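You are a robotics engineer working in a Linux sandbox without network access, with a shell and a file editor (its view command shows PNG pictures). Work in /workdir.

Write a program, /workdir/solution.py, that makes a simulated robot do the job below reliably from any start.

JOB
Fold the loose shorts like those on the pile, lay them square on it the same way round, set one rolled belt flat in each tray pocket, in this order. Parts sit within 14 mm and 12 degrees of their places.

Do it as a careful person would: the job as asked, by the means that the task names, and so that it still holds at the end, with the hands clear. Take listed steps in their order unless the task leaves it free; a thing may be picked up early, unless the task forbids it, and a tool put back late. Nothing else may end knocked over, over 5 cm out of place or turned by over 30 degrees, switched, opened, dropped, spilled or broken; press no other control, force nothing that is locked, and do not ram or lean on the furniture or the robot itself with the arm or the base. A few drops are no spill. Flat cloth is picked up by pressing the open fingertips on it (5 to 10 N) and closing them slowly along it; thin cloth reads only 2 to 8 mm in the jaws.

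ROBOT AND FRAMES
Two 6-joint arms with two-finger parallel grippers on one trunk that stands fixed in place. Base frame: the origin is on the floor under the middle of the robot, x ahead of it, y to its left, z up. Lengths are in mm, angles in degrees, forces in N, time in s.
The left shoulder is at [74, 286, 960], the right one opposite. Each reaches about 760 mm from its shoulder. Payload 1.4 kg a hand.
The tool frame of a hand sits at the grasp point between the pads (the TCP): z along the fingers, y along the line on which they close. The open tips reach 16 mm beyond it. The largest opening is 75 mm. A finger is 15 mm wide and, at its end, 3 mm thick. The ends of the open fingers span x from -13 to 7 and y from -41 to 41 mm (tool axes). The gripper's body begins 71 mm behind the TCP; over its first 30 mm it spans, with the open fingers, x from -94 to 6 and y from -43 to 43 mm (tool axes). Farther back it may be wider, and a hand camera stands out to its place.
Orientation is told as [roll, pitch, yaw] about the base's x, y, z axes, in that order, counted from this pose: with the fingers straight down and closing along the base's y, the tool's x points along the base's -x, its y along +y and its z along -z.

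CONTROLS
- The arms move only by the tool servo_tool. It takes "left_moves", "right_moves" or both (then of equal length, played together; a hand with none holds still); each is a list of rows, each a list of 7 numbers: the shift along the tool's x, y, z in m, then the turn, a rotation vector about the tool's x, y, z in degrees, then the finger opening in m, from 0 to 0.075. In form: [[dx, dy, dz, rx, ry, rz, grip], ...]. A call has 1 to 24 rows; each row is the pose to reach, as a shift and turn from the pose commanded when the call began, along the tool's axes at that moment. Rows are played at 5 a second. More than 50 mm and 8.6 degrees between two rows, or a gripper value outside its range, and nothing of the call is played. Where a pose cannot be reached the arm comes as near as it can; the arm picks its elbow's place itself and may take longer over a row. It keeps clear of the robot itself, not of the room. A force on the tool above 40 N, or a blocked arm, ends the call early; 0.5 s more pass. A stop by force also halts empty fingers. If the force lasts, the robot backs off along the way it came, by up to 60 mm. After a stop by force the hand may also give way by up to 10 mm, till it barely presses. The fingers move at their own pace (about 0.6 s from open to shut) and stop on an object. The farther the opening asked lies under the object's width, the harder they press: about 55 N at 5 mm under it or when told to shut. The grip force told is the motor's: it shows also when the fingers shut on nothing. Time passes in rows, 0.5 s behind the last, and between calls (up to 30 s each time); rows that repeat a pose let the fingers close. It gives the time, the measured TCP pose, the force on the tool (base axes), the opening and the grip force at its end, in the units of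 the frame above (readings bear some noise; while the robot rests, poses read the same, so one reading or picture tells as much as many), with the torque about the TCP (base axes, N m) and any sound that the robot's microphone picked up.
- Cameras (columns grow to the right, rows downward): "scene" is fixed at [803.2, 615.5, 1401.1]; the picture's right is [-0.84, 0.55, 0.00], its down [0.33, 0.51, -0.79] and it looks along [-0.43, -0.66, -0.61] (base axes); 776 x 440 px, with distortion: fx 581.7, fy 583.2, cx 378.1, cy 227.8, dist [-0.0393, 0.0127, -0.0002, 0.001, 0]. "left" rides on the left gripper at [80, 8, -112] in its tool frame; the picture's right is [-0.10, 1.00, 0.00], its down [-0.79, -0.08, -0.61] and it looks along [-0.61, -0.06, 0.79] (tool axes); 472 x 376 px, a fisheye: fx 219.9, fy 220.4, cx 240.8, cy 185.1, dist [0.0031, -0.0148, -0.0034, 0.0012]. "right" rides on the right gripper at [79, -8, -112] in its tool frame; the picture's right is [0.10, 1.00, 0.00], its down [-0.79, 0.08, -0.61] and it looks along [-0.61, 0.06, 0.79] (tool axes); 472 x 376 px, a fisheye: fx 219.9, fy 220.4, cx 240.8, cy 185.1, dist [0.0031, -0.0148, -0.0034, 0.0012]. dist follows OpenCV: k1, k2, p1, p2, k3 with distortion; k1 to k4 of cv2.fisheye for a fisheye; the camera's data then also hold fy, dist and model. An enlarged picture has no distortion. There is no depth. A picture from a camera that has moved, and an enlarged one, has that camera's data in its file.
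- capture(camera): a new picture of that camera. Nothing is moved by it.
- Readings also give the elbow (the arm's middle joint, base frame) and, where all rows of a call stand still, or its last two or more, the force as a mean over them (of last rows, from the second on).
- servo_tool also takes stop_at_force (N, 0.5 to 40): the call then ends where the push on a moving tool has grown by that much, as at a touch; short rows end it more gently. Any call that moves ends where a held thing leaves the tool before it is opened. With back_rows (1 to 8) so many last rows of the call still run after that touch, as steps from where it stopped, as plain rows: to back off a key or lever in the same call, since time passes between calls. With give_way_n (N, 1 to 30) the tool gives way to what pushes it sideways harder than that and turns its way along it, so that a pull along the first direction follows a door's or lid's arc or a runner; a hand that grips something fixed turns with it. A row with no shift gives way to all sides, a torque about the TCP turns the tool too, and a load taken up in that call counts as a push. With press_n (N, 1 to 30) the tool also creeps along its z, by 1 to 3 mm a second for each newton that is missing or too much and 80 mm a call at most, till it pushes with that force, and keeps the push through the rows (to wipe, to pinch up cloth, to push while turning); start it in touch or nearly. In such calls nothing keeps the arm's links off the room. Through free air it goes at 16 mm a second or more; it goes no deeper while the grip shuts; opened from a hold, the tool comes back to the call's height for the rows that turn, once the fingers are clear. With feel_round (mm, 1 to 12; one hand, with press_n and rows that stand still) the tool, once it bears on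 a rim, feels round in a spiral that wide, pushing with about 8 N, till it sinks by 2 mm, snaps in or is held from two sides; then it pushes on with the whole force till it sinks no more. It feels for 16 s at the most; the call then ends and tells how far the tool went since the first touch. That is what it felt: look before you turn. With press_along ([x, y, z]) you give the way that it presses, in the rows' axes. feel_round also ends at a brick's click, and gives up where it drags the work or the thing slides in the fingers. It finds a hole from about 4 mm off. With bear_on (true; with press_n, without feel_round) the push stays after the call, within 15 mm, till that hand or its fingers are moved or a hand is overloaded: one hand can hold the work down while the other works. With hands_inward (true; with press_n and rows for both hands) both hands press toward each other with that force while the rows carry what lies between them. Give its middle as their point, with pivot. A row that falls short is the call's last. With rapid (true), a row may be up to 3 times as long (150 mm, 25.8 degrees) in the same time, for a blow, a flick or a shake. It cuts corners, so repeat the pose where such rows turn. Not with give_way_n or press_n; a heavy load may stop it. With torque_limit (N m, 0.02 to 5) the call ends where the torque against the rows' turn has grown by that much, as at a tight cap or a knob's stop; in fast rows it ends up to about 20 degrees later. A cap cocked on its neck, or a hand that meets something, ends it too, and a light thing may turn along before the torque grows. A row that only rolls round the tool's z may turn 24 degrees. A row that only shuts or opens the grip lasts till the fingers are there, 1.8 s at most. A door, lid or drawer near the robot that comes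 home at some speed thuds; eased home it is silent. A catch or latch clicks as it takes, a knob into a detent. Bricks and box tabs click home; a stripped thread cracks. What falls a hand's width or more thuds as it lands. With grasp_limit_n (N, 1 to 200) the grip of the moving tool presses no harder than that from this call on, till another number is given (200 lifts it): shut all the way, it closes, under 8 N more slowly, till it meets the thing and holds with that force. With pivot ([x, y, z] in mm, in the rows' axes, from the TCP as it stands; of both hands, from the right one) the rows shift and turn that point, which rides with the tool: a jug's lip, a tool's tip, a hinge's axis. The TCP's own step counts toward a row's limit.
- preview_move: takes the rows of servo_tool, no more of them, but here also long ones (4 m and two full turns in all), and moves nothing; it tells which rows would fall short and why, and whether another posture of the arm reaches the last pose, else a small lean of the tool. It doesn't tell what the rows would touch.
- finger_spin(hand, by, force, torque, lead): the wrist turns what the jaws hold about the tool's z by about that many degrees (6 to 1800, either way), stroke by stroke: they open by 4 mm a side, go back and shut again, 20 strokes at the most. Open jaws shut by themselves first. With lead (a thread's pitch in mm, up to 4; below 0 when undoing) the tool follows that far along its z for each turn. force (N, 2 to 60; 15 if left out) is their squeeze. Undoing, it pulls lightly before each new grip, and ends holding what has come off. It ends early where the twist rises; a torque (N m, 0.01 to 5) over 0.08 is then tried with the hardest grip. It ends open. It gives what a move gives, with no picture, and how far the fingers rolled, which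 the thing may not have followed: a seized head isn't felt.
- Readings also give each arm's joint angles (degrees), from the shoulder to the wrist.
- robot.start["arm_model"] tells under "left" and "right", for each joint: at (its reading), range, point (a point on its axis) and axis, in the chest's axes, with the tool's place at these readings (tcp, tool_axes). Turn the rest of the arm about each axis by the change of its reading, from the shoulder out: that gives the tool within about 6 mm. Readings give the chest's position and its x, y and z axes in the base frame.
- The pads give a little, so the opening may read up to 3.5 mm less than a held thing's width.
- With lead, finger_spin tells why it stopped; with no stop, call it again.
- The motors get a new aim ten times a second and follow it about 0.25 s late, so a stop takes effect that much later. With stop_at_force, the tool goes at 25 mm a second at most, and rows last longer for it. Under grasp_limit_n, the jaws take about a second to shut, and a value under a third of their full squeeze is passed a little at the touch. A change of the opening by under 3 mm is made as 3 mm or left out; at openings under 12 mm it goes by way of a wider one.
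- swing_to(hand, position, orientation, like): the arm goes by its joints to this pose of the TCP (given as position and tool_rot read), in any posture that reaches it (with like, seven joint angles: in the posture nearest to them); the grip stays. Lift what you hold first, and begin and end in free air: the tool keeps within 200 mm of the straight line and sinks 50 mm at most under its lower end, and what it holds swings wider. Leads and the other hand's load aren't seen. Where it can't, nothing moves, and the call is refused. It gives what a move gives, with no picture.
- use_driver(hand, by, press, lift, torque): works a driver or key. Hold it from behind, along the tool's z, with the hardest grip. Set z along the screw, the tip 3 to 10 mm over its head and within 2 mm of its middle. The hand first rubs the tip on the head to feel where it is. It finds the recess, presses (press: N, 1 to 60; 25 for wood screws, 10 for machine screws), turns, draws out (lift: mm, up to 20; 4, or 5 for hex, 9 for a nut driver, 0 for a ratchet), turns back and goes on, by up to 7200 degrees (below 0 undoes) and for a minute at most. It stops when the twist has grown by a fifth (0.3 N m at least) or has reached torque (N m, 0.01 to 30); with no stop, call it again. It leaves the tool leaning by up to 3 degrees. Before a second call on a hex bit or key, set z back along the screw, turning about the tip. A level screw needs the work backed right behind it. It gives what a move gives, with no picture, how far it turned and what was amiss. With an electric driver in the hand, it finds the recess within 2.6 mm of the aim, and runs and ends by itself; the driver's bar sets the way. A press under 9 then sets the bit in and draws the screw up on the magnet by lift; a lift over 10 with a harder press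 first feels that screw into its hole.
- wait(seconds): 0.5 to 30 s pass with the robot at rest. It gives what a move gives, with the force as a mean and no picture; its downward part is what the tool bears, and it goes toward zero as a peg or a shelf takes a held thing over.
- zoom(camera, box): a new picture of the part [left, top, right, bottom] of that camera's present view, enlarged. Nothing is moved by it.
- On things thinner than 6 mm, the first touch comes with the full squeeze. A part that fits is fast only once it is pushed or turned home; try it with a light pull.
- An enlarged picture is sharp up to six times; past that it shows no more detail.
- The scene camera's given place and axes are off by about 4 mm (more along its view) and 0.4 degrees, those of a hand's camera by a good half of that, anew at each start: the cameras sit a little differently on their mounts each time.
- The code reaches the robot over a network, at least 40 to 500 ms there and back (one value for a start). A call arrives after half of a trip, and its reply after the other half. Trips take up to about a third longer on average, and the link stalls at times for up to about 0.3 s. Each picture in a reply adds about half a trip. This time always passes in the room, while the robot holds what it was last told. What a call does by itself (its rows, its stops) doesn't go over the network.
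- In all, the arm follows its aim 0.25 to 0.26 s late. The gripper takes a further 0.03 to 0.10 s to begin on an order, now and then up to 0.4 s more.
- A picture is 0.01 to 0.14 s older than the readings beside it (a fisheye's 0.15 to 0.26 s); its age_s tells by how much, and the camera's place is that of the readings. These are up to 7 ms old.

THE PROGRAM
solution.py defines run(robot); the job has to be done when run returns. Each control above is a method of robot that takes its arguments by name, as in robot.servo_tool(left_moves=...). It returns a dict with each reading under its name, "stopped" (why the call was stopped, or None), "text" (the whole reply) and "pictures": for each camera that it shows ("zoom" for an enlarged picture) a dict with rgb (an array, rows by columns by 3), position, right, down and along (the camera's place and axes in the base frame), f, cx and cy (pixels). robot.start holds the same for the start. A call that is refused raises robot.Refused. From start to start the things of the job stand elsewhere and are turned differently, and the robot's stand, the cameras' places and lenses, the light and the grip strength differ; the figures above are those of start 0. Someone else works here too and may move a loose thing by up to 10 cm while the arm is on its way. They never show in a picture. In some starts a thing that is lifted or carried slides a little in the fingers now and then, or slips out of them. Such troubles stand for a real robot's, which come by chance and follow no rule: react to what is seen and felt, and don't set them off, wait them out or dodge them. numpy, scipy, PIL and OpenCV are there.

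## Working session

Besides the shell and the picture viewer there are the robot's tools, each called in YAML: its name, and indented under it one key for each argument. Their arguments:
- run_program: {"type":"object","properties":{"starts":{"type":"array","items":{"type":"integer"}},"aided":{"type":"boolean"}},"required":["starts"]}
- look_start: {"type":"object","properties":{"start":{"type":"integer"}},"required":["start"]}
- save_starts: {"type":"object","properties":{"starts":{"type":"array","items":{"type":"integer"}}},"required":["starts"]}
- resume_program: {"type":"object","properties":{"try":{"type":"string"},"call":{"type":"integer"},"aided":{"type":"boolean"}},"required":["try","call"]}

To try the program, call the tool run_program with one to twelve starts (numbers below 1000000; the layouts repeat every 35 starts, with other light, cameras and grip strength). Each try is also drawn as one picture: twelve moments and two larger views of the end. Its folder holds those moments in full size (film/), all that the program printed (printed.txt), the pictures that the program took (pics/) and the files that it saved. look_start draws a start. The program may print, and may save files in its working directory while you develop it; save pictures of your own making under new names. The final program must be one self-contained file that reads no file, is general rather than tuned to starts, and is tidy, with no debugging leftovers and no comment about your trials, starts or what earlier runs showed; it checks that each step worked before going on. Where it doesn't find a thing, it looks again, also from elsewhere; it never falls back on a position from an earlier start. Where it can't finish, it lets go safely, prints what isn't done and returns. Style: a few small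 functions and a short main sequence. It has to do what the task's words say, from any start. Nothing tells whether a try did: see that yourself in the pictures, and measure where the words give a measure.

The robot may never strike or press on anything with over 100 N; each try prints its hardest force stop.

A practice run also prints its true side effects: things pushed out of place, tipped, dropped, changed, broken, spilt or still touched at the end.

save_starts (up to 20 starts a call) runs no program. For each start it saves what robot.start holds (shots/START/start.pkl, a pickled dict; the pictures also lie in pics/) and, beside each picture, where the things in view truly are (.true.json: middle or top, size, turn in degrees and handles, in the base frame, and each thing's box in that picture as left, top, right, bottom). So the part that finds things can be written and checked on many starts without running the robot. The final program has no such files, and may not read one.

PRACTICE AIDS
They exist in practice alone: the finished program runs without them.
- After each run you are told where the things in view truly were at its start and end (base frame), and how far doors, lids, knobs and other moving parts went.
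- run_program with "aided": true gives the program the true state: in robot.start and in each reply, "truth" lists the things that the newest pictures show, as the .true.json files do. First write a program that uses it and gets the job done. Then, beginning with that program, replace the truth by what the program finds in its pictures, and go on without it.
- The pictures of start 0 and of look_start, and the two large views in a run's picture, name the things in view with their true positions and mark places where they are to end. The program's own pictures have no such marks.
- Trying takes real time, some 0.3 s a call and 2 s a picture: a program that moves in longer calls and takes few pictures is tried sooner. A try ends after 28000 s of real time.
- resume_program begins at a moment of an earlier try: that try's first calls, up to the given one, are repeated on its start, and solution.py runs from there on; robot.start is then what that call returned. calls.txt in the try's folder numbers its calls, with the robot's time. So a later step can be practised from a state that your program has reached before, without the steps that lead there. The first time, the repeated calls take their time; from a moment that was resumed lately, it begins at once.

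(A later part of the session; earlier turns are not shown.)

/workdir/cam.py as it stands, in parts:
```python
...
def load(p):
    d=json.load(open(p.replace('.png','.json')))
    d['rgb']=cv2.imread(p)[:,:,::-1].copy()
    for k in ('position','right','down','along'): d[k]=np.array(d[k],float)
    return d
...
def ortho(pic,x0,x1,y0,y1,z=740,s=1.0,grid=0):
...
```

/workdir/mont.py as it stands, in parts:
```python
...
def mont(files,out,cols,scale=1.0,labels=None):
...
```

```bash
cd /workdir; cat cam.py; echo ======; cat e6.py; echo =====; cat an2.py; echo =====; cat an3.py; echo ====; cat an5.py; echo; cat sh.sh or2.py mont.py lay.py
```

```text
import json,cv2,numpy as np,pickle
def load(p):
    d=json.load(open(p.replace('.png','.json')))
    d['rgb']=cv2.imread(p)[:,:,::-1].copy()
    for k in ('position','right','down','along'): d[k]=np.array(d[k],float)
    return d
def axes(pic): return np.array([pic['right'],pic['down'],pic['along']],float)
def project(pic,P):
    P=np.asarray(P,float); c=(P-pic['position'])@axes(pic).T
    x,y,z=c[...,0],c[...,1],c[...,2]
    k=pic.get('dist')
    if pic.get('model')=='fisheye':
        r=np.hypot(x,y)+1e-9; t=np.arctan2(r,z)
        s=t*(1+k[0]*t**2+k[1]*t**4+k[2]*t**6+k[3]*t**8)/r
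        u,v=x*s,y*s
    else:
        z=np.maximum(z,1e-3);u,v=x/z,y/z
        if k is not None:
            r2=u*u+v*v;s=1+k[0]*r2+k[1]*r2**2+k[4]*r2**3
            u,v=u*s+2*k[2]*u*v+k[3]*(r2+2*u*u),v*s+k[2]*(r2+2*v*v)+2*k[3]*u*v
    return np.stack([u*pic['f']+pic['cx'],v*pic.get('fy',pic['f'])+pic['cy']],-1)
def rays(pic,px):
    px=np.asarray(px,float).reshape(-1,2)
    n=(px-[pic['cx'],pic['cy']])/[pic['f'],pic.get('fy',pic['f'])]
    k=pic.get('dist')
    if pic.get('model')=='fisheye':
        rd=np.hypot(*n.T)+1e-9;t=rd.copy()
        for _ in range(8): t=rd/(1+k[0]*t**2+k[1]*t**4+k[2]*t**6+k[3]*t**8)
        c=np.c_[n*(np.sin(t)/rd)[:,None],np.cos(t)]
    else:
        if k is not None: n=cv2.undistortPoints(n[:,None],np.eye(3),np.array(k,float))[:,0]
        c=np.c_[n,np.ones(len(n))];c/=np.linalg.norm(c,axis=1)[:,None]
    return c@axes(pic)
def unproj(pic,px,z=740):
    d=rays(pic,px);return pic['position']+d*((z-pic['position'][2])/d[:,2])[:,None]
def ortho(pic,x0,x1,y0,y1,z=740,s=1.0,grid=0):
    # up = +x, left = +y
    X,Y=np.meshgrid(np.arange(x1,x0,-s),np.arange(y1,y0,-s),indexing='ij')
    uv=project(pic,np.stack([X,Y,np.full_like(X,z)],-1)).astype(np.float32)
    im=cv2.remap(np.ascontiguousarray(pic['rgb'][:,:,::-1]),uv[...,0],uv[...,1],cv2.INTER_CUBIC)
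    if grid:
        o=im.copy()
        for x in range(int(np.ceil(x0/grid))*grid,int(x1),grid):
            r=int((x1-x)/s);cv2.line(o,(0,r),(im.shape[1],r),(255,255,255),1);cv2.putText(im,str(x),(0,r-2),0,0.4,(0,0,255),1)
        for y in range(int(np.ceil(y0/grid))*grid,int(y1),grid):
            c=int((y1-y)/s);cv2.line(o,(c,0),(c,im.shape[0]),(255,255,255),1);cv2.putText(im,str(y),(c+2,im.shape[0]-4),0,0.4,(0,0,255),1)
        im=cv2.addWeighted(im,0.8,o,0.2,0)
    return im
======
POSES= {'left': [[328.0, -51.0, 932.0, -6.1, -0.8, 37.2], [347.0, 2.0, 955.0, -44.7, -11.6, 37.9], [340.0, 53.0, 1064.0, -20.6, -21.0, -24.5], [345.0, 75.0, 1098.0, 6.5, -37.9, -46.5], [262.0, 11.0, 1016.0, 17.5, -26.2, -85.3], [304.0, 50.0, 1014.0, 7.0, -24.1, -81.1], [333.0, 177.0, 1127.0, 28.7, -29.8, -83.0], [268.0, 83.0, 1025.0, 9.4, -30.1, -105.4], [362.0, 42.0, 1157.0, 48.0, -23.7, -132.9], [338.0, 168.0, 1160.0, 44.7, -6.2, -122.3], [280.0, 101.0, 1074.0, 35.3, -15.7, -139.6], [372.0, 160.0, 942.0, 8.8, -3.9, -128.7], [370.0, -59.0, 1043.0, 31.9, -29.1, -136.7], [391.0, -17.0, 1135.0, 41.0, -6.4, -133.5], [449.0, 13.0, 1112.0, 43.1, -19.3, -112.4], [331.0, -3.0, 1062.0, 21.3, -18.8, -97.3], [270.0, 31.0, 1015.0, 0.6, -8.6, -101.7], [299.0, 73.0, 939.0, 3.8, -2.3, -104.5], [381.0, -7.0, 1043.0, 27.8, -41.2, -77.9], [373.0, 238.0, 1149.0, 48.9, -4.9, -69.2], [383.0, 16.0, 1076.0, 18.7, -24.5, -67.4], [358.0, 183.0, 1011.0, -16.4, -28.1, -37.8], [416.0, 276.0, 902.0, 13.5, -17.5, -55.0], [489.0, 143.0, 1051.0, 49.6, -25.0, -91.9], [325.0, 192.0, 933.0, -4.8, -32.9, -41.8], [309.0, -48.0, 1014.0, -41.0, -46.7, -43.5], [587.0, 201.0, 952.0, 76.3, -27.9, -124.0], [635.0, 153.0, 1001.0, 78.7, -8.9, -129.8], [418.0, 96.0, 967.0, 68.9, -15.3, -156.4], [381.0, 278.0, 1053.0, 79.3, -13.7, -114.2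], [305.0, 133.0, 1120.0, 71.8, -8.5, -156.2], [413.0, -29.0, 1228.0, 73.0, 4.2, -164.9], [547.0, 225.0, 1133.0, 42.3, -29.1, -113.5], [490.0, 485.0, 1177.0, 42.9, -4.0, -77.1], [621.0, 361.0, 1013.0, 47.4, -22.2, -93.1], [281.0, 32.0, 926.0, -74.2, -19.9, 29.8]], 'right': [[391.0, -278.0, 1029.0, -6.4, -22.3, 18.2], [402.0, -368.0, 1012.0, -9.9, -13.4, 17.8], [409.0, -396.0, 983.0, -9.9, -2.7, 12.8], [366.0, -333.0, 977.0, -27.5, -11.2, 14.2], [415.0, -336.0, 940.0, -0.0, -26.1, -11.4], [345.0, -339.0, 917.0, -4.4, -16.7, 3.6], [373.0, -377.0, 961.0, 7.5, -28.6, 12.5], [353.0, -312.0, 1019.0, -36.0, -30.3, 65.3], [372.0, -362.0, 1052.0, -33.9, -33.2, 72.6], [354.0, -344.0, 1087.0, -20.0, -10.4, 75.0], [361.0, -404.0, 1184.0, -38.3, -10.5, 85.4], [398.0, -381.0, 1104.0, -31.7, -18.3, 94.4], [399.0, -303.0, 905.0, -9.2, 1.4, 71.4], [366.0, -216.0, 1109.0, -43.2, -3.7, 67.6], [491.0, -347.0, 906.0, -2.4, -3.3, 70.7], [514.0, -446.0, 1042.0, -21.4, -13.5, 44.9], [530.0, -470.0, 927.0, -39.8, 6.1, 84.4], [569.0, -349.0, 927.0, -41.7, 0.3, 96.8], [437.0, -474.0, 924.0, -50.1, -16.2, 71.0], [379.0, -286.0, 900.0, -65.3, -14.6, 119.4], [345.0, -313.0, 1016.0, -54.5, 4.2, 109.4], [340.0, -145.0, 903.0, -68.0, 3.1, 79.0], [351.0, -244.0, 908.0, 20.1, -35.3, -14.7], [402.0, -371.0, 980.0, 41.7, -17.9, -38.3], [474.0, -311.0, 949.0, 30.9, -15.3, -23.1], [421.0, -223.0, 957.0, 27.8, -24.4, -6.7], [435.0, -368.0, 963.0, 7.3, -2.5, -53.9], [399.0, -123.0, 1090.0, 28.0, -10.9, -51.6], [417.0, -24.0, 1102.0, 33.4, -3.6, -51.7], [430.0, -179.0, 946.0, 34.8, 0.7, -60.0], [453.0, -257.0, 930.0, 42.0, -11.1, -57.5], [353.0, -155.0, 971.0, 58.9, 5.6, -39.5], [389.0, -135.0, 982.0, 68.3, 3.2, -57.2], [477.0, -166.0, 918.0, 42.1, -19.4, -71.1], [453.0, 36.0, 910.0, 57.0, -18.9, -77.1], [275.0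, -115.0, 1061.0, 52.1, -26.7, -62.0]]}
import json,pickle
def run(robot):
    out=[]
    def shot(cam,last):
        r=robot.capture(camera=cam)
        out.append(dict(cam=cam,pic=r['pictures'][cam],truth=r['truth'],read={k:v for k,v in last.items() if k.startswith(cam)}))
    b=Bot(robot)
    b.report=lambda *a:None
    b.go(left=([280,500,1050],ori(40,25),0),right=(None,None,0))
    for h in ['right','left']:
        for P in POSES[h]:
            try: r=robot.swing_to(hand=h,position=P[:3],orientation=P[3:])
            except robot.Refused as e: print('ref',str(e)[:80]);continue
            r=robot.wait(seconds=0.6)
            shot(h,r)
        if h=='right': robot.swing_to(hand=h,position=[200,-560,1100],orientation=rpy(ori(-60,30)).tolist())
    pickle.dump(out,open('cal.pkl','wb'))
=====
import pickle,cv2,numpy as np,sys
from cam import *
from kin import *
from scipy.optimize import least_squares
from scipy.ndimage import map_coordinates
np.set_printoptions(precision=2,suppress=True,linewidth=200)
def moved(p,x):
    q=dict(p);R=Rot.from_rotvec(x[:3],degrees=True).as_matrix()
    for k in('right','down','along'): q[k]=R@p[k]
    q['position']=p['position']+x[3:6];return q
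X0,Y1=240,700
BELTS=[(352,-369),(323,-481),(530,-169),(359,-256)]
def feats(p):
    im=cv2.GaussianBlur(p['rgb'].astype(np.float32),(0,0),0.7)+3
    s=im.sum(2);w=(im[...,0]-im[...,2])/s
    return im,s/3,w
def usable(uv):
    u,v=uv.T
    return (np.hypot(u-240,v-186)<225)&(v>4)&(v<370)&~((v>148)&(np.abs(u-236)<np.minimum(14+(v-148)*0.75,115)))
def edgepts(p,q,w,lum,rng):
    out=[]
    for k,(a,b,inn) in enumerate([([X0,-900],[X0,Y1],[1,0]),([X0+700,-500],[X0+700,Y1],[-1,0]),([X0,Y1],[X0+700,Y1],[0,-1])]):
        t=np.linspace(0.02,0.98,80 if k<2 else 30)[:,None];P=np.c_[np.array(a)*(1-t)+np.array(b)*t,np.full(len(t),740.)]
        uv=project(q,P);d=project(q,P+np.r_[np.array(b)-a,0]*1e-3)-uv;d/=np.linalg.norm(d,axis=1)[:,None];n=np.c_[-d[:,1],d[:,0]]
        n*=np.sign(((project(q,P+np.r_[inn,0])-uv)*n).sum(1))[:,None]
        s=np.arange(-rng,rng+.1,.25);S=uv[:,None]+s[None,:,None]*n[:,None]
        pr=map_coordinates(w,[S[...,1],S[...,0]],order=1);L=map_coordinates(lum,[S[...,1],S[...,0]],order=1)
        g=np.zeros_like(pr);g[:,6:-6]=pr[:,12:]-pr[:,:-12];g[:,6:-6]*=(pr[:,12:]>0.07)&(pr[:,12:]<0.27)&(L[:,12:]>60)&(pr[:,:-12]>-0.06)
        i=g.argmax(1);ok=usable(uv)&(g.max(1)>0.04)
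        e=uv+s[i][:,None]*n;ok&=usable(e)
        out+=[(k,x) for x in e[ok]]
    return out
def blobs(p,im,lum,w):
    r,g,b=im.transpose(2,0,1)
    tab=np.median(lum[(w>0.08)&(w<0.25)&(lum>50)])
    m=((lum<0.55*tab)&(g>b*0.92)&(g>0.8*r)).astype(np.uint8)
    m=cv2.morphologyEx(m,cv2.MORPH_CLOSE,np.ones((5,5),np.uint8))
    out=[]
    for c in cv2.findContours(m,cv2.RETR_EXTERNAL,cv2.CHAIN_APPROX_NONE)[0]:
        h=cv2.convexHull(c);M=cv2.moments(h)
        if M['m00']>60 and usable(h[:,0]).all(): out.append((M['m10']/M['m00'],M['m01']/M['m00'],M['m00']))
    return np.array(out).reshape(-1,3)
a=np.linspace(0,2*np.pi,24,endpoint=False)
CYL=np.r_[np.c_[26*np.cos(a),26*np.sin(a),0*a+740],np.c_[26*np.cos(a),26*np.sin(a),0*a+776]]
def beltuv(q,b):
    u=project(q,CYL+[*b,0]);M=cv2.moments(cv2.convexHull((u*16).astype(np.float32)));return np.array([M['m10']/M['m00']/16,M['m01']/M['m00']/16,M['m00']/256])
def resid(q,E,B,x0=X0,y1=Y1,dep=700):
    r=[]
    if E:
        k=np.array([e[0] for e in E]);d=rays(q,np.array([e[1] for e in E]))
        a=np.array([[x0,0,740],[x0+dep,0,740],[0,y1,740.]])[k];t=np.array([[0,1,0],[0,1,0],[1,0,0.]])[k]
        n=np.cross(a-q['position'],t);n/=np.linalg.norm(n,axis=1)[:,None];r=list((n*d).sum(1)*220*0.5)
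    for b,uv,off in B: r+=list(project(q,np.r_[b,758.])+off-uv)
    return np.array(r)
def solve(p):
    im,lum,w=feats(p);x=np.zeros(6);bl=blobs(p,im,lum,w)
    for rng in (30,12,5,4):
        q=moved(p,x);E=edgepts(p,q,w,lum,rng);B=[]
        for b in BELTS:
            u=beltuv(q,b)
            if len(bl):
                d=np.linalg.norm(bl[:,:2]-u[:2],axis=1);j=d.argmin()
                if d[j]<rng+3 and 0.7<bl[j,2]/u[2]<1.3: B.append((b,bl[j,:2],u[:2]-project(q,np.r_[b,758.])))
        f=least_squares(lambda x:np.r_[resid(moved(p,x),E,B),x[:3]/4,x[3:]/20],x,loss='cauchy',f_scale=rng/6,x_scale=[1,1,1,8,8,8]);x=f.x
    sd=np.sqrt(np.diag(np.linalg.inv(f.jac.T@f.jac)))
    return x,sd,E,B,np.median(np.abs(f.fun[:-6])) if len(f.fun)>6 else 9
if __name__=='__main__':
  for s in (5,40,75):
    D=pickle.load(open(f'runs/016_start{s}/cal.pkl','rb'));O=[];ims=[]
    for e in D:
        x,sd,E,B,m=solve(e['pic']);p={k:v for k,v in e['pic'].items() if k!='rgb'}
        O.append(dict(cam=e['cam'],read=e['read'],pic=p,x=x,sd=sd,E=E,B=B))
        if s==5 and len(O)%3==0:print(e['cam'],x,sd,len(E),len(B),round(m,2))
    pickle.dump(O,open(f'v/obs{s}.pkl','wb'))
=====
from an2 import *
def setup(s,h):
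    d=pickle.load(open('shots/5/start.pkl','rb'));A=Arm(d,h)
    O=[o for o in pickle.load(open(f'v/obs{s}.pkl','rb')) if o['cam']==h and np.abs(o['x'][:3]).max()<9]
    for o in O:
        q=np.array(o['read'][h+'_joint angles'])[[0,1,3,4,5,6]];o['q']=q
        p,R,ax,pt=A.fk(q,True);o['ax']=ax;o['pt']=pt;o['p']=p;o['R']=R
        # gravity torque: masses at link centres
        ms=[(2,(pt[1]+pt[2])/2,1.3),(3,(pt[2]+pt[3])/2,1.0),(4,pt[4],0.45),(6,p+R@[0,0,-110],0.8),(6,p+R@[80,0,-112],0.06)]
        o['tau']=np.array([sum(ax[j]@np.cross(c-pt[j],[0,0,-9.81*m]) for k,c,m in ms if j<k)/1000 for j in range(6)])
    return A,O
def corr(o,dq,mount=np.zeros(6)):
    dq=np.radians(dq);w=dq@o['ax'];c=o['pic']['position']
    t=(np.cross(o['ax'],c-o['pt'])*dq[:,None]).sum(0)
    return np.r_[np.degrees(w)+o['R']@mount[:3],t+o['R']@mount[3:]]
if __name__=='__main__':
 for s in (5,40,75):
  for h in ('right','left'):
    A,O=setup(s,h)
    for name,n,fn in [('off',0,lambda o,y:0),('off+comp',6,lambda o,y:y*o['tau']),('off+sign',6,lambda o,y:y*np.tanh(o['tau']/0.1)),('both',12,lambda o,y:y[:6]*o['tau']+y[6:]*np.tanh(o['tau']/0.1))]:
        def res(x): return np.concatenate([resid(moved(o['pic'],corr(o,x[:6]+fn(o,x[12:]),x[6:12])),o['E'],o['B']) for o in O]+[x[:6]/4,x[6:9]/.3,x[9:12]/2,x[12:]/3])
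        f=least_squares(res,np.zeros(12+n),loss='soft_l1',f_scale=1,max_nfev=12)
        print(s,h,name,len(O),'med',np.median(np.abs(f.fun)).round(2),'p90',np.percentile(np.abs(f.fun),90).round(2),'off',f.x[:6],'mount',f.x[6:12],f.x[12:])
====
from an3 import *
def blobs2(rgb):
    L=np.log(cv2.GaussianBlur(rgb.astype(np.float32),(0,0),0.6)+4);a=L[...,0]-L[...,1];c=L[...,1]-L[...,2];lum=L.mean(2)
    m=(a>0.05)&(a<0.4)&(c>0.1)&(c<0.6)&(lum>4.3);a0,c0=np.median(a[m]),np.median(c[m])
    bg=cv2.morphologyEx(lum,cv2.MORPH_CLOSE,np.ones((61,61),np.uint8));l0=np.median(lum[m])
    out=[]
    for mk in ((lum<l0-0.55)&(a-a0<-0.03)&(c-c0>-0.25), (a-a0>0.25)):
        mk=cv2.morphologyEx(mk.astype(np.uint8),cv2.MORPH_CLOSE,np.ones((7,7),np.uint8));o=[]
        for cc in cv2.findContours(mk,cv2.RETR_EXTERNAL,cv2.CHAIN_APPROX_NONE)[0]:
            h=cv2.convexHull(cc);M=cv2.moments(h)
            if M['m00']>60 and usable(h[:,0]).all(): o.append((M['m10']/M['m00'],M['m01']/M['m00'],M['m00']+cv2.arcLength(h,True)/2))
        out.append(np.array(o).reshape(-1,3))
    return out
t=np.linspace(-75,75,6);sq=np.r_[np.c_[t,0*t+75],np.c_[t,0*t-75],np.c_[0*t+75,t],np.c_[0*t-75,t]]
sq=Rot.from_euler('z',-85,degrees=True).apply(np.c_[sq,0*sq[:,0]]);TR=np.r_[sq+[680,-356,740],sq+[680,-356,762]]
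def hull(q,P):
    M=cv2.moments(cv2.convexHull((project(q,P)*16).astype(np.float32)));return np.array([M['m10']/M['m00']/16,M['m01']/M['m00']/16,M['m00']/256])
for s in (5,40,75):
  D=pickle.load(open(f'runs/016_start{s}/cal.pkl','rb'))
  for h in ('right','left'):
    A,O=setup(s,h)
    for o in O:
        e=[e for e in D if e['read']==o['read']][0];o['F']=feats(e['pic']);o['bl']=blobs2(e['pic']['rgb'])
    x=np.zeros(21)
    X=lambda o,x:corr(o,x[:6]+x[12:18]*o['tau'],x[6:12])
    for rng in (0,12,6,4,3):
        if rng:
          for o in O:
            q=moved(o['pic'],X(o,x));o['E']=[e for e in edgepts(None,q,o['F'][2],o['F'][1],rng) if e[0] or q['position'][0]>X0+5];B=[]
            for b,P,bl in [(b,CYL+[*b,0],o['bl'][0]) for b in BELTS]+[((680,-356),TR,o['bl'][1])]:
                u=hull(q,P)
                if len(bl):
                    d=np.linalg.norm(bl[:,:2]-u[:2],axis=1);j=d.argmin()
                    if d[j]<rng*2+3 and 0.75<bl[j,2]/u[2]<1.25: B.append((b,bl[j,:2],u[:2]-project(q,np.r_[b,758.])))
            o['B']=B
        def res(x): return np.concatenate([resid(moved(o['pic'],X(o,x)),o['E'],o['B'],X0+x[18],Y1+x[19],700+x[20]) for o in O]+[x[:6]/4,x[6:9]/.3,x[9:12]/2,x[12:18]/.2,x[18:]/5])
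        f=least_squares(res,x,loss='cauchy',f_scale=0.7,max_nfev=12);x=f.x
    print(s,h,sum(len(o['B']) for o in O),'med',np.median(np.abs(f.fun)).round(2),'p90',np.percentile(np.abs(f.fun),90).round(2),'off',f.x[:6],'mount',f.x[6:12],f.x[12:18],f.x[18:])
print(np.array([o['tau'] for o in O]).mean(0),np.array([o['tau'] for o in O]).std(0))

#!/bin/bash
R=${R:-$(ls -d runs/*/ | tail -1)}
[ -z "$Q" ] && cut -c1-${W:-200} $R/printed.txt
python3 - "$R" "$@" <<'Q'
import sys
from vw import *
L=log(sys.argv[1]);cols=int(sys.argv[2]) if len(sys.argv)>2 else 4;H=int(sys.argv[3]) if len(sys.argv)>3 else 330
idx=list(range(len(L)))
if len(sys.argv)>4: idx=eval('idx['+sys.argv[4]+']')
mont([fit(L[i]['pic']['rgb'][:,:,::-1],H,min(H*1.5,1990//cols)) for i in idx],'v/a.png',cols,1,[f"{i} {L[i]['cam']}" for i in idx])
Q
import sys
from vw import *
# or2.py run:idx ... box
items=[a for a in sys.argv[1:] if ':' in a];rest=[a for a in sys.argv[1:] if ':' not in a]
box=eval(rest[0]) if rest else (180,760,-380,340);z=float(rest[1]) if len(rest)>1 else 748;s=float(rest[2]) if len(rest)>2 else 1.0
ims=[]
for it in items:
    r,i=it.split(':');L=log(sorted(glob.glob('runs/*/'))[-1] if r=='' else glob.glob(f'runs/{r}*')[0]);i=int(i)
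    p=dict(L[i]['pic'])
    for k in ('position','right','down','along'): p[k]=np.array(p[k],float)
    im=ortho(p,*box,z=z,s=s,grid=100);im=np.clip(im*1.3,0,255).astype(np.uint8)
    for t in L[i]['truth'] or []:
        for c in t.get('own_corners',[])+([t['neck']] if 'neck' in t else []): cv2.circle(im,(int((box[3]-c[1])/s),int((box[1]-c[0])/s)),3,(0,0,255),-1)
    ims.append(im)
mont(ims,'v/a.png',min(3,len(ims)),1,items)
import sys,cv2,numpy as np
def mont(files,out,cols,scale=1.0,labels=None):
    ims=[cv2.imread(f) if isinstance(f,str) else f for f in files]
    h=max(i.shape[0] for i in ims);w=max(i.shape[1] for i in ims)
    rows=(len(ims)+cols-1)//cols
    M=np.zeros((rows*h,cols*w,3),np.uint8)
    for k,i in enumerate(ims):
        i=i.copy()
        l=labels[k] if labels else (files[k][-30:] if isinstance(files[k],str) else str(k))
        cv2.putText(i,l,(3,14),0,0.45,(0,255,255),1)
        M[k//cols*h:k//cols*h+i.shape[0],k%cols*w:k%cols*w+i.shape[1]]=i
    if scale!=1: M=cv2.resize(M,None,fx=scale,fy=scale,interpolation=cv2.INTER_AREA if scale<1 else cv2.INTER_CUBIC)
    cv2.imwrite(out,M)
if __name__=='__main__':
    mont(sys.argv[4:],sys.argv[1],int(sys.argv[2]),float(sys.argv[3]))
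import json,glob,pickle,numpy as np,cv2
def things(s):
    T={}
    for c in ['scene','left','right']:
        for t in json.load(open(f'shots/{s}/pics/000_{c}.true.json'))['things']: T[(t['name'],tuple(t['centre']))]=t
    for f in glob.glob(f'runs/*_start{s}/survey.json'):
        for e in json.load(open(f)):
            for t in e['truth']: T[(t['name'],tuple(t['centre']))]=t
    return list(T.values())
def rect(c,size,yaw):
    a=np.radians(yaw);R=np.array([[np.cos(a),-np.sin(a)],[np.sin(a),np.cos(a)]])
    return np.array(c[:2])+(np.array([[1,1],[1,-1],[-1,-1],[-1,1]])*np.array(size[:2])/2)@R.T
if __name__=='__main__':
    from mont import mont
    ims=[];k=0.21
    for s in range(35):
        T=things(s);im=np.full((int(1000*k),int(1850*k),3),60,np.uint8)
        P=lambda p:np.round(np.stack([(1200-np.asarray(p)[...,1])*k,(1000-np.asarray(p)[...,0])*k],-1)).astype(np.int32)
        cl=sorted([t['centre'] for t in T if t['name']=='clip body'])
        if cl:
            x0=cl[0][0]-80;y1=cl[0][1]+1260
            cv2.fillPoly(im,[P([[x0,y1],[x0+700,y1],[x0+700,-900],[x0,-900]])],(150,190,220))
        for t in T:
            n=t['name']
            if 'own_corners' in t: cv2.fillPoly(im,[P(np.array(t['corners'])[:,:2])],(200,140,90));cv2.circle(im,tuple(map(int,P(t['own_corners'][3][:2]))),2,(0,0,255),-1)
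            elif 'size' in t: cv2.fillPoly(im,[P(rect(t['centre'],t['size'],t['yaw']))],(120,60,20) if 'folded' in n else (0,110,255) if 'tray' in n else (20,60,40) if 'belt' in n else (200,0,200))
        for y in (300,-300):
            for r in (550,700): cv2.circle(im,tuple(map(int,P([60,y]))),int(r*k),(0,255,0) if y>0 else (0,0,255),1)
        ims.append(im)
    mont(ims,'v/a.png',5,1,[str(i) for i in range(35)])
```

```bash
cd /workdir; python3 lay.py; ls shots/0 shots/0/pics; cat shots/0/pics/*scene*.true.json | head -c 5000; ls runs | tail -70 | tr '\n' ' '
```

```text
shots/0:
pics
start.pkl

shots/0/pics:
000_left.json
000_left.png
000_left.true.json
000_right.json
000_right.png
000_right.true.json
000_scene.json
000_scene.png
000_scene.true.json
{"time_s": 0.0, "things": [{"name": "blue work shorts", "centre": [502.0, 260.0, 773.0], "corners": [[485.0, 390.0, 741.0], [376.0, 268.0, 779.0], [512.0, 134.0, 744.0], [634.0, 262.0, 749.0]], "top_z": 854.0, "own_corners": [[454.0, 252.0, 741.0], [507.0, 150.0, 741.0], [611.0, 182.0, 747.0], [585.0, 304.0, 742.0]], "lies_open": 0.18, "neck": [557.0, 205.0, 741.0], "box": [314, 334, 508, 460]}, {"name": "orange tray", "centre": [664.0, -195.0, 751.0], "size": [150.0, 150.0, 22.0], "yaw": 157.0, "tilt": 0, "foot_top_z": [740.0, 762.0], "box": [139, 226, 236, 300]}, {"name": "rolled belt", "centre": [431.0, -27.0, 758.0], "size": [54.0, 55.0, 36.0], "yaw": 160.0, "tilt": 0, "foot_top_z": [740.0, 776.0], "box": [341, 244, 373, 282]}, {"name": "rolled belt", "centre": [360.0, -319.0, 758.0], "size": [54.0, 55.0, 36.0], "yaw": 90.0, "tilt": 0, "foot_top_z": [740.0, 776.0], "box": [297, 158, 326, 186]}, {"name": "rolled belt", "centre": [483.0, -180.0, 758.0], "size": [54.0, 55.0, 36.0], "yaw": -83.0, "tilt": 0, "foot_top_z":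 [740.0, 776.0], "box": [273, 211, 305, 244]}, {"name": "rolled belt", "centre": [498.0, -279.0, 758.0], "size": [54.0, 55.0, 36.0], "yaw": -80.0, "tilt": 0, "foot_top_z": [740.0, 776.0], "box": [243, 189, 275, 219]}, {"name": "clip body", "centre": [370.0, -410.0, 759.0], "size": [36.0, 40.0, 37.0], "yaw": -86.0, "tilt": 0, "foot_top_z": [740.0, 777.0], "box": [277, 147, 301, 169]}, {"name": "looped wire rope", "centre": [380.0, -715.0, 759.0], "size": [414.0, 62.0, 15.0], "yaw": -90.0, "tilt": 0, "foot_top_z": [751.0, 766.0], "box": [198, 75, 273, 140]}, {"name": "clip body", "centre": [455.0, -414.0, 759.0], "size": [36.0, 40.0, 37.0], "yaw": -97.0, "tilt": 0, "foot_top_z": [740.0, 777.0], "box": [240, 157, 264, 180]}, {"name": "rope rest", "centre": [380.0, -700.0, 747.0], "size": [214.0, 80.0, 14.0], "yaw": -90.0, "tilt": 0, "foot_top_z": [740.0, 754.0], "box": [204, 90, 267, 135]}, {"name": "clip body", "centre": [540.0, -418.0, 759.0], "size": [36.0, 40.0, 37.0], "yaw": -81.0, "tilt": 0, "foot_top_z": [740.0, 777.0], "box": [200, 168, 227, 192]}]}002_start1 004_start5 005_start5 006_start5 007_start0 007_start13 007_start14 007_start18 007_start2 007_start27 007_start30 007_start31 007_start34 007_start4 007_start6 007_start9 008_start5 009_start5 010_start5 011_start5 012_start5 013_start5 014_start0 015_start9 016_start40 016_start5 016_start75 017_start5 018_start5 019_start5 020_start5 021_start5 022_start5 023_start5 024_start5 025_start5 026_start5 027_start5 028_start5 029_start5 030_start5 031_start5 032_start5 033_start5 034_start5 035_start5 036_start5 037_start5 038_start5 039_start5 040_start5 041_start5 042_start5 043_start5 044_start5 045_start5 046_start5 047_start5 048_start5 049_start5 050_start5 051_start5 052_start5 053_start5 054_start5 055_start5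 056_start5 057_start5 
```

View /workdir/v/a.png

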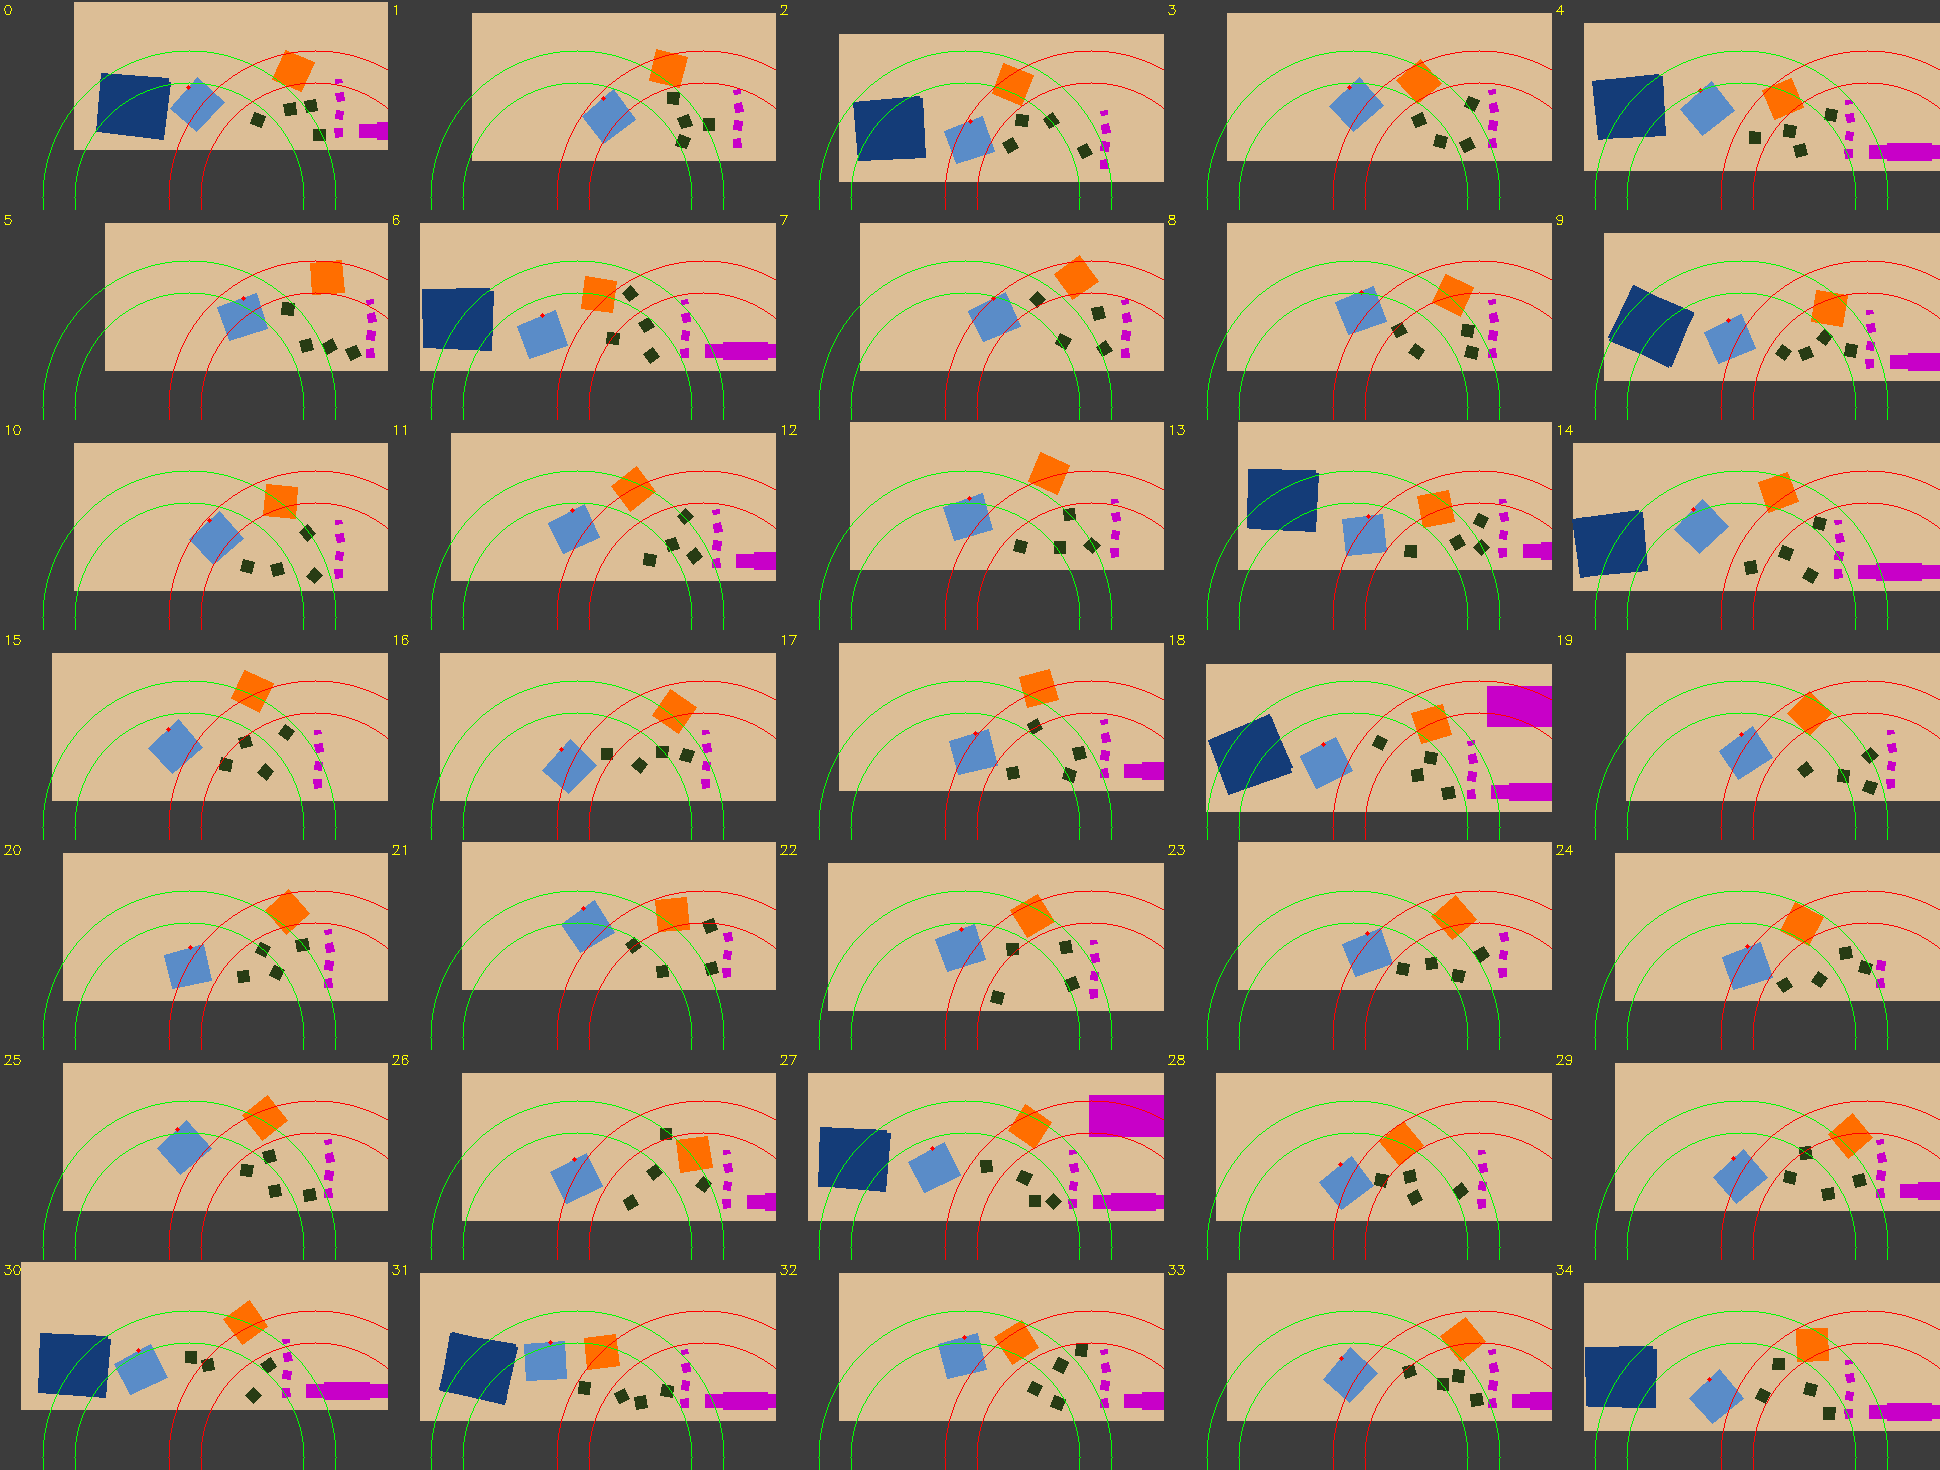

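```bash
cd /workdir; python3 - <<'E'
from mont import mont
mont([f'shots/{i}/pics/000_scene.png' for i in range(35)],'v/b.png',5,0.5,[str(i) for i in range(35)])
E
python3 - <<'E'
import pickle
d=pickle.load(open('/workdir/shots/3/start.pkl','rb'))
for k,v in d.items():
    if k=='pictures':
        for c,p in v.items(): print(c,{a:(b if a!='rgb' else b.shape) for a,b in p.items()})
    else: print(k,str(v)[:300])
E
```

```text
stopped None
text time_s: 0.0
left_position: [303.9, 135.5, 981.1]
left_tool_rot: [-0.3, 0.1, -0.1]
left_wrist_force: [1.1, 0.6, 0.0]
left_torque: [0.0, -0.01, 0.01]
left_gripper_width: 75.1
left_grip_force: 0.1
left_joint angles: [29.6, 13.0, 0.0, 89.8, 77.1, 89.7, 29.4]
left_elbow: [129.0, 261.0, 1216.9]
right_posi
time_s 0.0
left_position [303.9, 135.5, 981.1]
left_tool_rot [-0.3, 0.1, -0.1]
left_wrist_force [1.1, 0.6, 0.0]
left_torque [0.0, -0.01, 0.01]
left_gripper_width 75.1
left_grip_force 0.1
left_joint angles [29.6, 13.0, 0.0, 89.8, 77.1, 89.7, 29.4]
left_elbow [129.0, 261.0, 1216.9]
right_position [289.1, -166.5, 1026.5]
right_tool_rot [0.3, 0.0, 0.0]
right_wrist_force [0.3, -0.3, -0.2]
right_torque [0.01, -0.03, 0.0]
right_gripper_width 75.1
right_grip_force 0.1
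right_joint angles [25.9, 7.7, 0.0, 85.7, 86.4, 89.7, 25.9]
right_elbow [110.0, -276.1, 1222.2]
chest position [-0.0, -0.1, 959.9]
chest axes [[1.0, 0.0, 0.0], [0.0, 1.0, 0.0], [0.0, 0.0, 1.0]]
scene {'position': array([ 756.9,  349.7, 1624.6]), 'right': array([-0.559 ,  0.8291,  0.    ]), 'down': array([ 0.6936,  0.4676, -0.548 ]), 'along': array([-0.4544, -0.3063, -0.8365]), 'f': 428.0, 'cx': 378.1, 'cy': 227.8, 'fy': 429.1, 'dist': array([-0.0393,  0.0127, -0.0002,  0.001 ,  0.    ]), 'model': 'radial', 'age_s': 0.045, 'rgb': (440, 776, 3)}
right {'position': array([ 209.7, -175.5, 1137.4]), 'right': array([-0.0968,  0.9953,  0.0047]), 'down': array([0.7879, 0.0737, 0.6114]), 'along': array([ 0.6081,  0.0629, -0.7913]), 'f': 219.9, 'cx': 240.8, 'cy': 185.1, 'fy': 220.4, 'dist': array([ 0.0031, -0.0148, -0.0034,  0.0012]), 'model': 'fisheye', 'age_s': 0.24, 'rgb': (376, 472, 3)}
left {'position': array([ 225.4,  143.8, 1093.2]), 'right': array([ 0.1008,  0.9949, -0.0064]), 'down': array([ 0.7883, -0.0759,  0.6106]), 'along': array([ 0.6069, -0.0667, -0.7919]), 'f': 219.9, 'cx': 240.8, 'cy': 185.1, 'fy': 220.4, 'dist': array([ 0.0031, -0.0148, -0.0034,  0.0012]), 'model': 'fisheye', 'age_s': 0.184, 'rgb': (376, 472, 3)}
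arm_model {'left': {'at': [29.57, 12.99, 0.0, 89.84, 77.12, 89.69, 29.44], 'range': [[-148.0, 173.0], [-88.0, 118.0], [0.0, 0.0], [2.0, 175.0], [-88.0, 88.0], [2.0, 178.0], [-118.0, 118.0]], 'point': [[60.0, 300.0, -40.9], [77.4, 290.1, 0.0], [77.4, 290.1, 0.0], [129.0, 260.8, 257.2], [348.4, 136.4, 261.3], [
```

View /workdir/v/b.png

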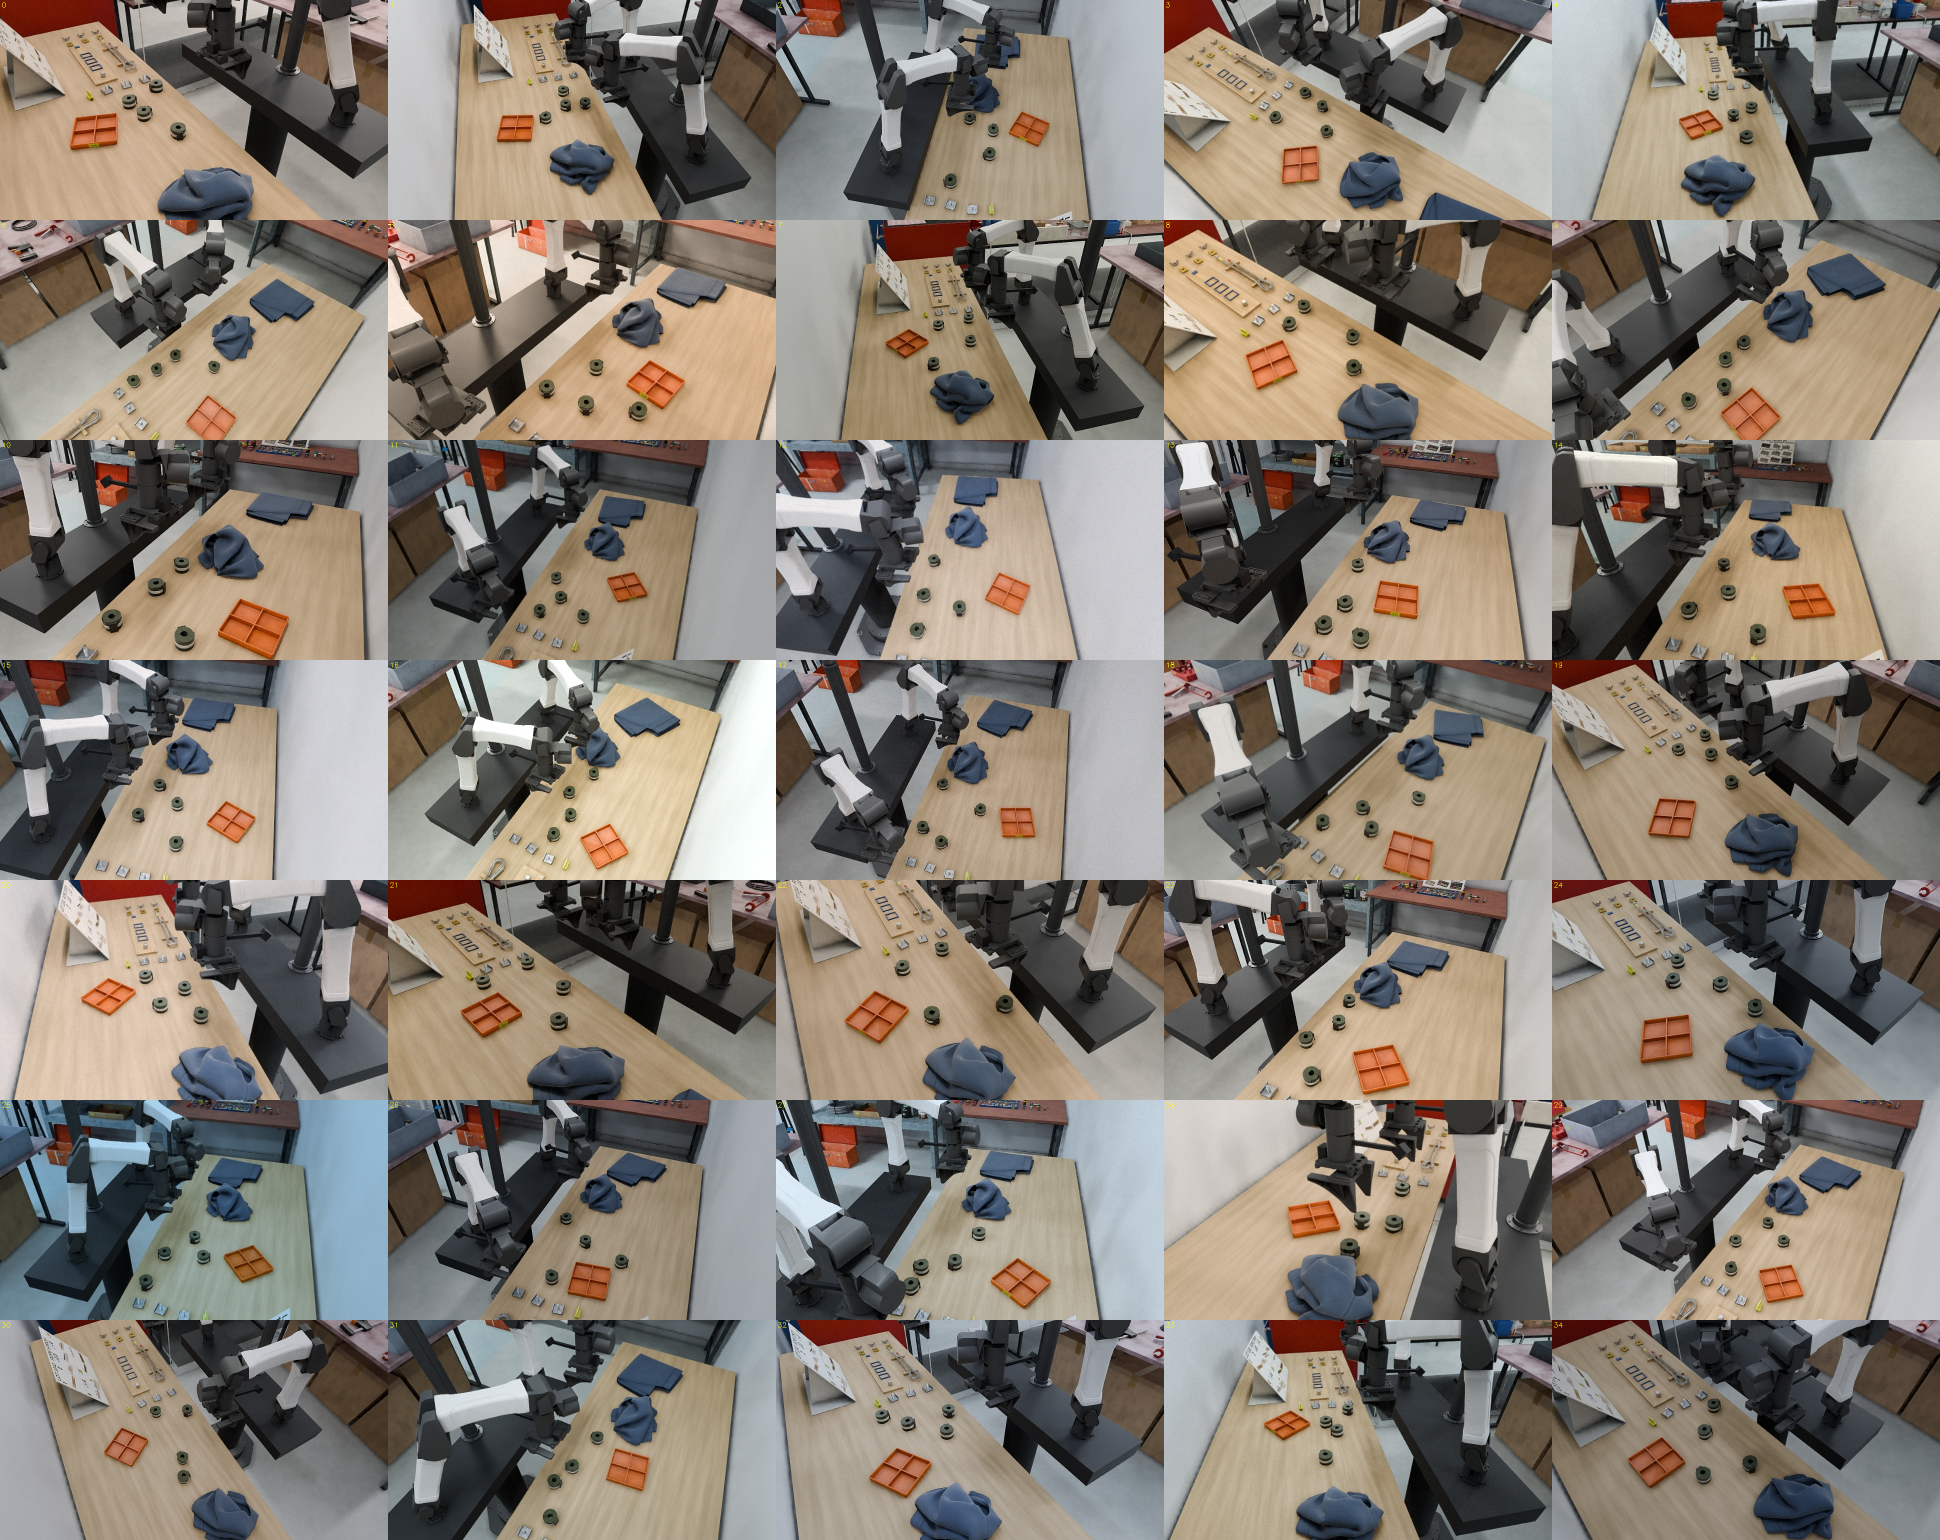

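```bash
cd /workdir; (time python3 an5.py) 2>&1 | tail -12; python3 - <<'E'
from cam import *
from mont import mont
ims=[]
for s,Y,x0 in ((30,-160,290),(3,-360,240),(8,-360,240)):
    p=load(f'shots/{s}/pics/000_scene.png');im=ortho(p,x0-50,x0+750,Y-700,Y+500,745,1.5,100);ims.append(im)
mont(ims,'v/a.png',2,1)
E
```

```text
5 right 76 med 0.13 p90 0.42 off [-0.34 -2.13  2.01 -2.05 -1.47 -1.78] mount [-0.   -0.14 -0.04 -0.73  1.11 -2.04] [-0.    0.09 -0.    0.15  0.    0.3 ] [ 0.01 15.1  -5.15]
5 left 22 med 0.11 p90 0.31 off [-0.59  1.97 -2.32  2.52 -0.44  0.57] mount [-0.15 -0.39 -0.03  1.43  1.06 -6.14] [-0.    0.    0.09  0.01  0.54  0.85] [-2.84 13.97 -3.86]
40 right 64 med 0.15 p90 0.51 off [-0.41 -2.02  1.76 -2.08 -1.57 -1.79] mount [ 0.08  0.05 -0.04 -0.38  2.5  -1.11] [0.   0.08 0.01 0.14 0.02 0.42] [-0.7  15.99 -2.73]
40 left 23 med 0.14 p90 0.39 off [-0.64  2.2  -2.67  2.48 -0.26  0.34] mount [-0.38  0.12 -0.04 -1.03  1.48 -3.68] [-0.   -0.    0.12  0.04  0.74  0.79] [-2.66 13.53 -4.01]
75 right 76 med 0.14 p90 0.45 off [-0.44 -1.82  1.48 -2.01 -1.49 -1.97] mount [ 0.   -0.07 -0.05  1.52  1.49 -3.88] [0.   0.08 0.04 0.11 0.02 0.36] [-0.46 15.74 -5.1 ]
75 left 23 med 0.1 p90 0.33 off [-0.64  2.01 -2.34  2.49 -0.35  0.91] mount [-0.37  0.    0.02 -1.45 -0.94 -5.73] [ 0.   -0.    0.09 -0.02  0.65  0.85] [-2.77 16.31 -4.62]
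[ 0.    5.44  5.    0.84 -0.1   0.15] [0.   2.23 0.48 0.45 0.18 0.19]

real	0m48.627s
user	1m10.211s
sys	0m0.489s
```

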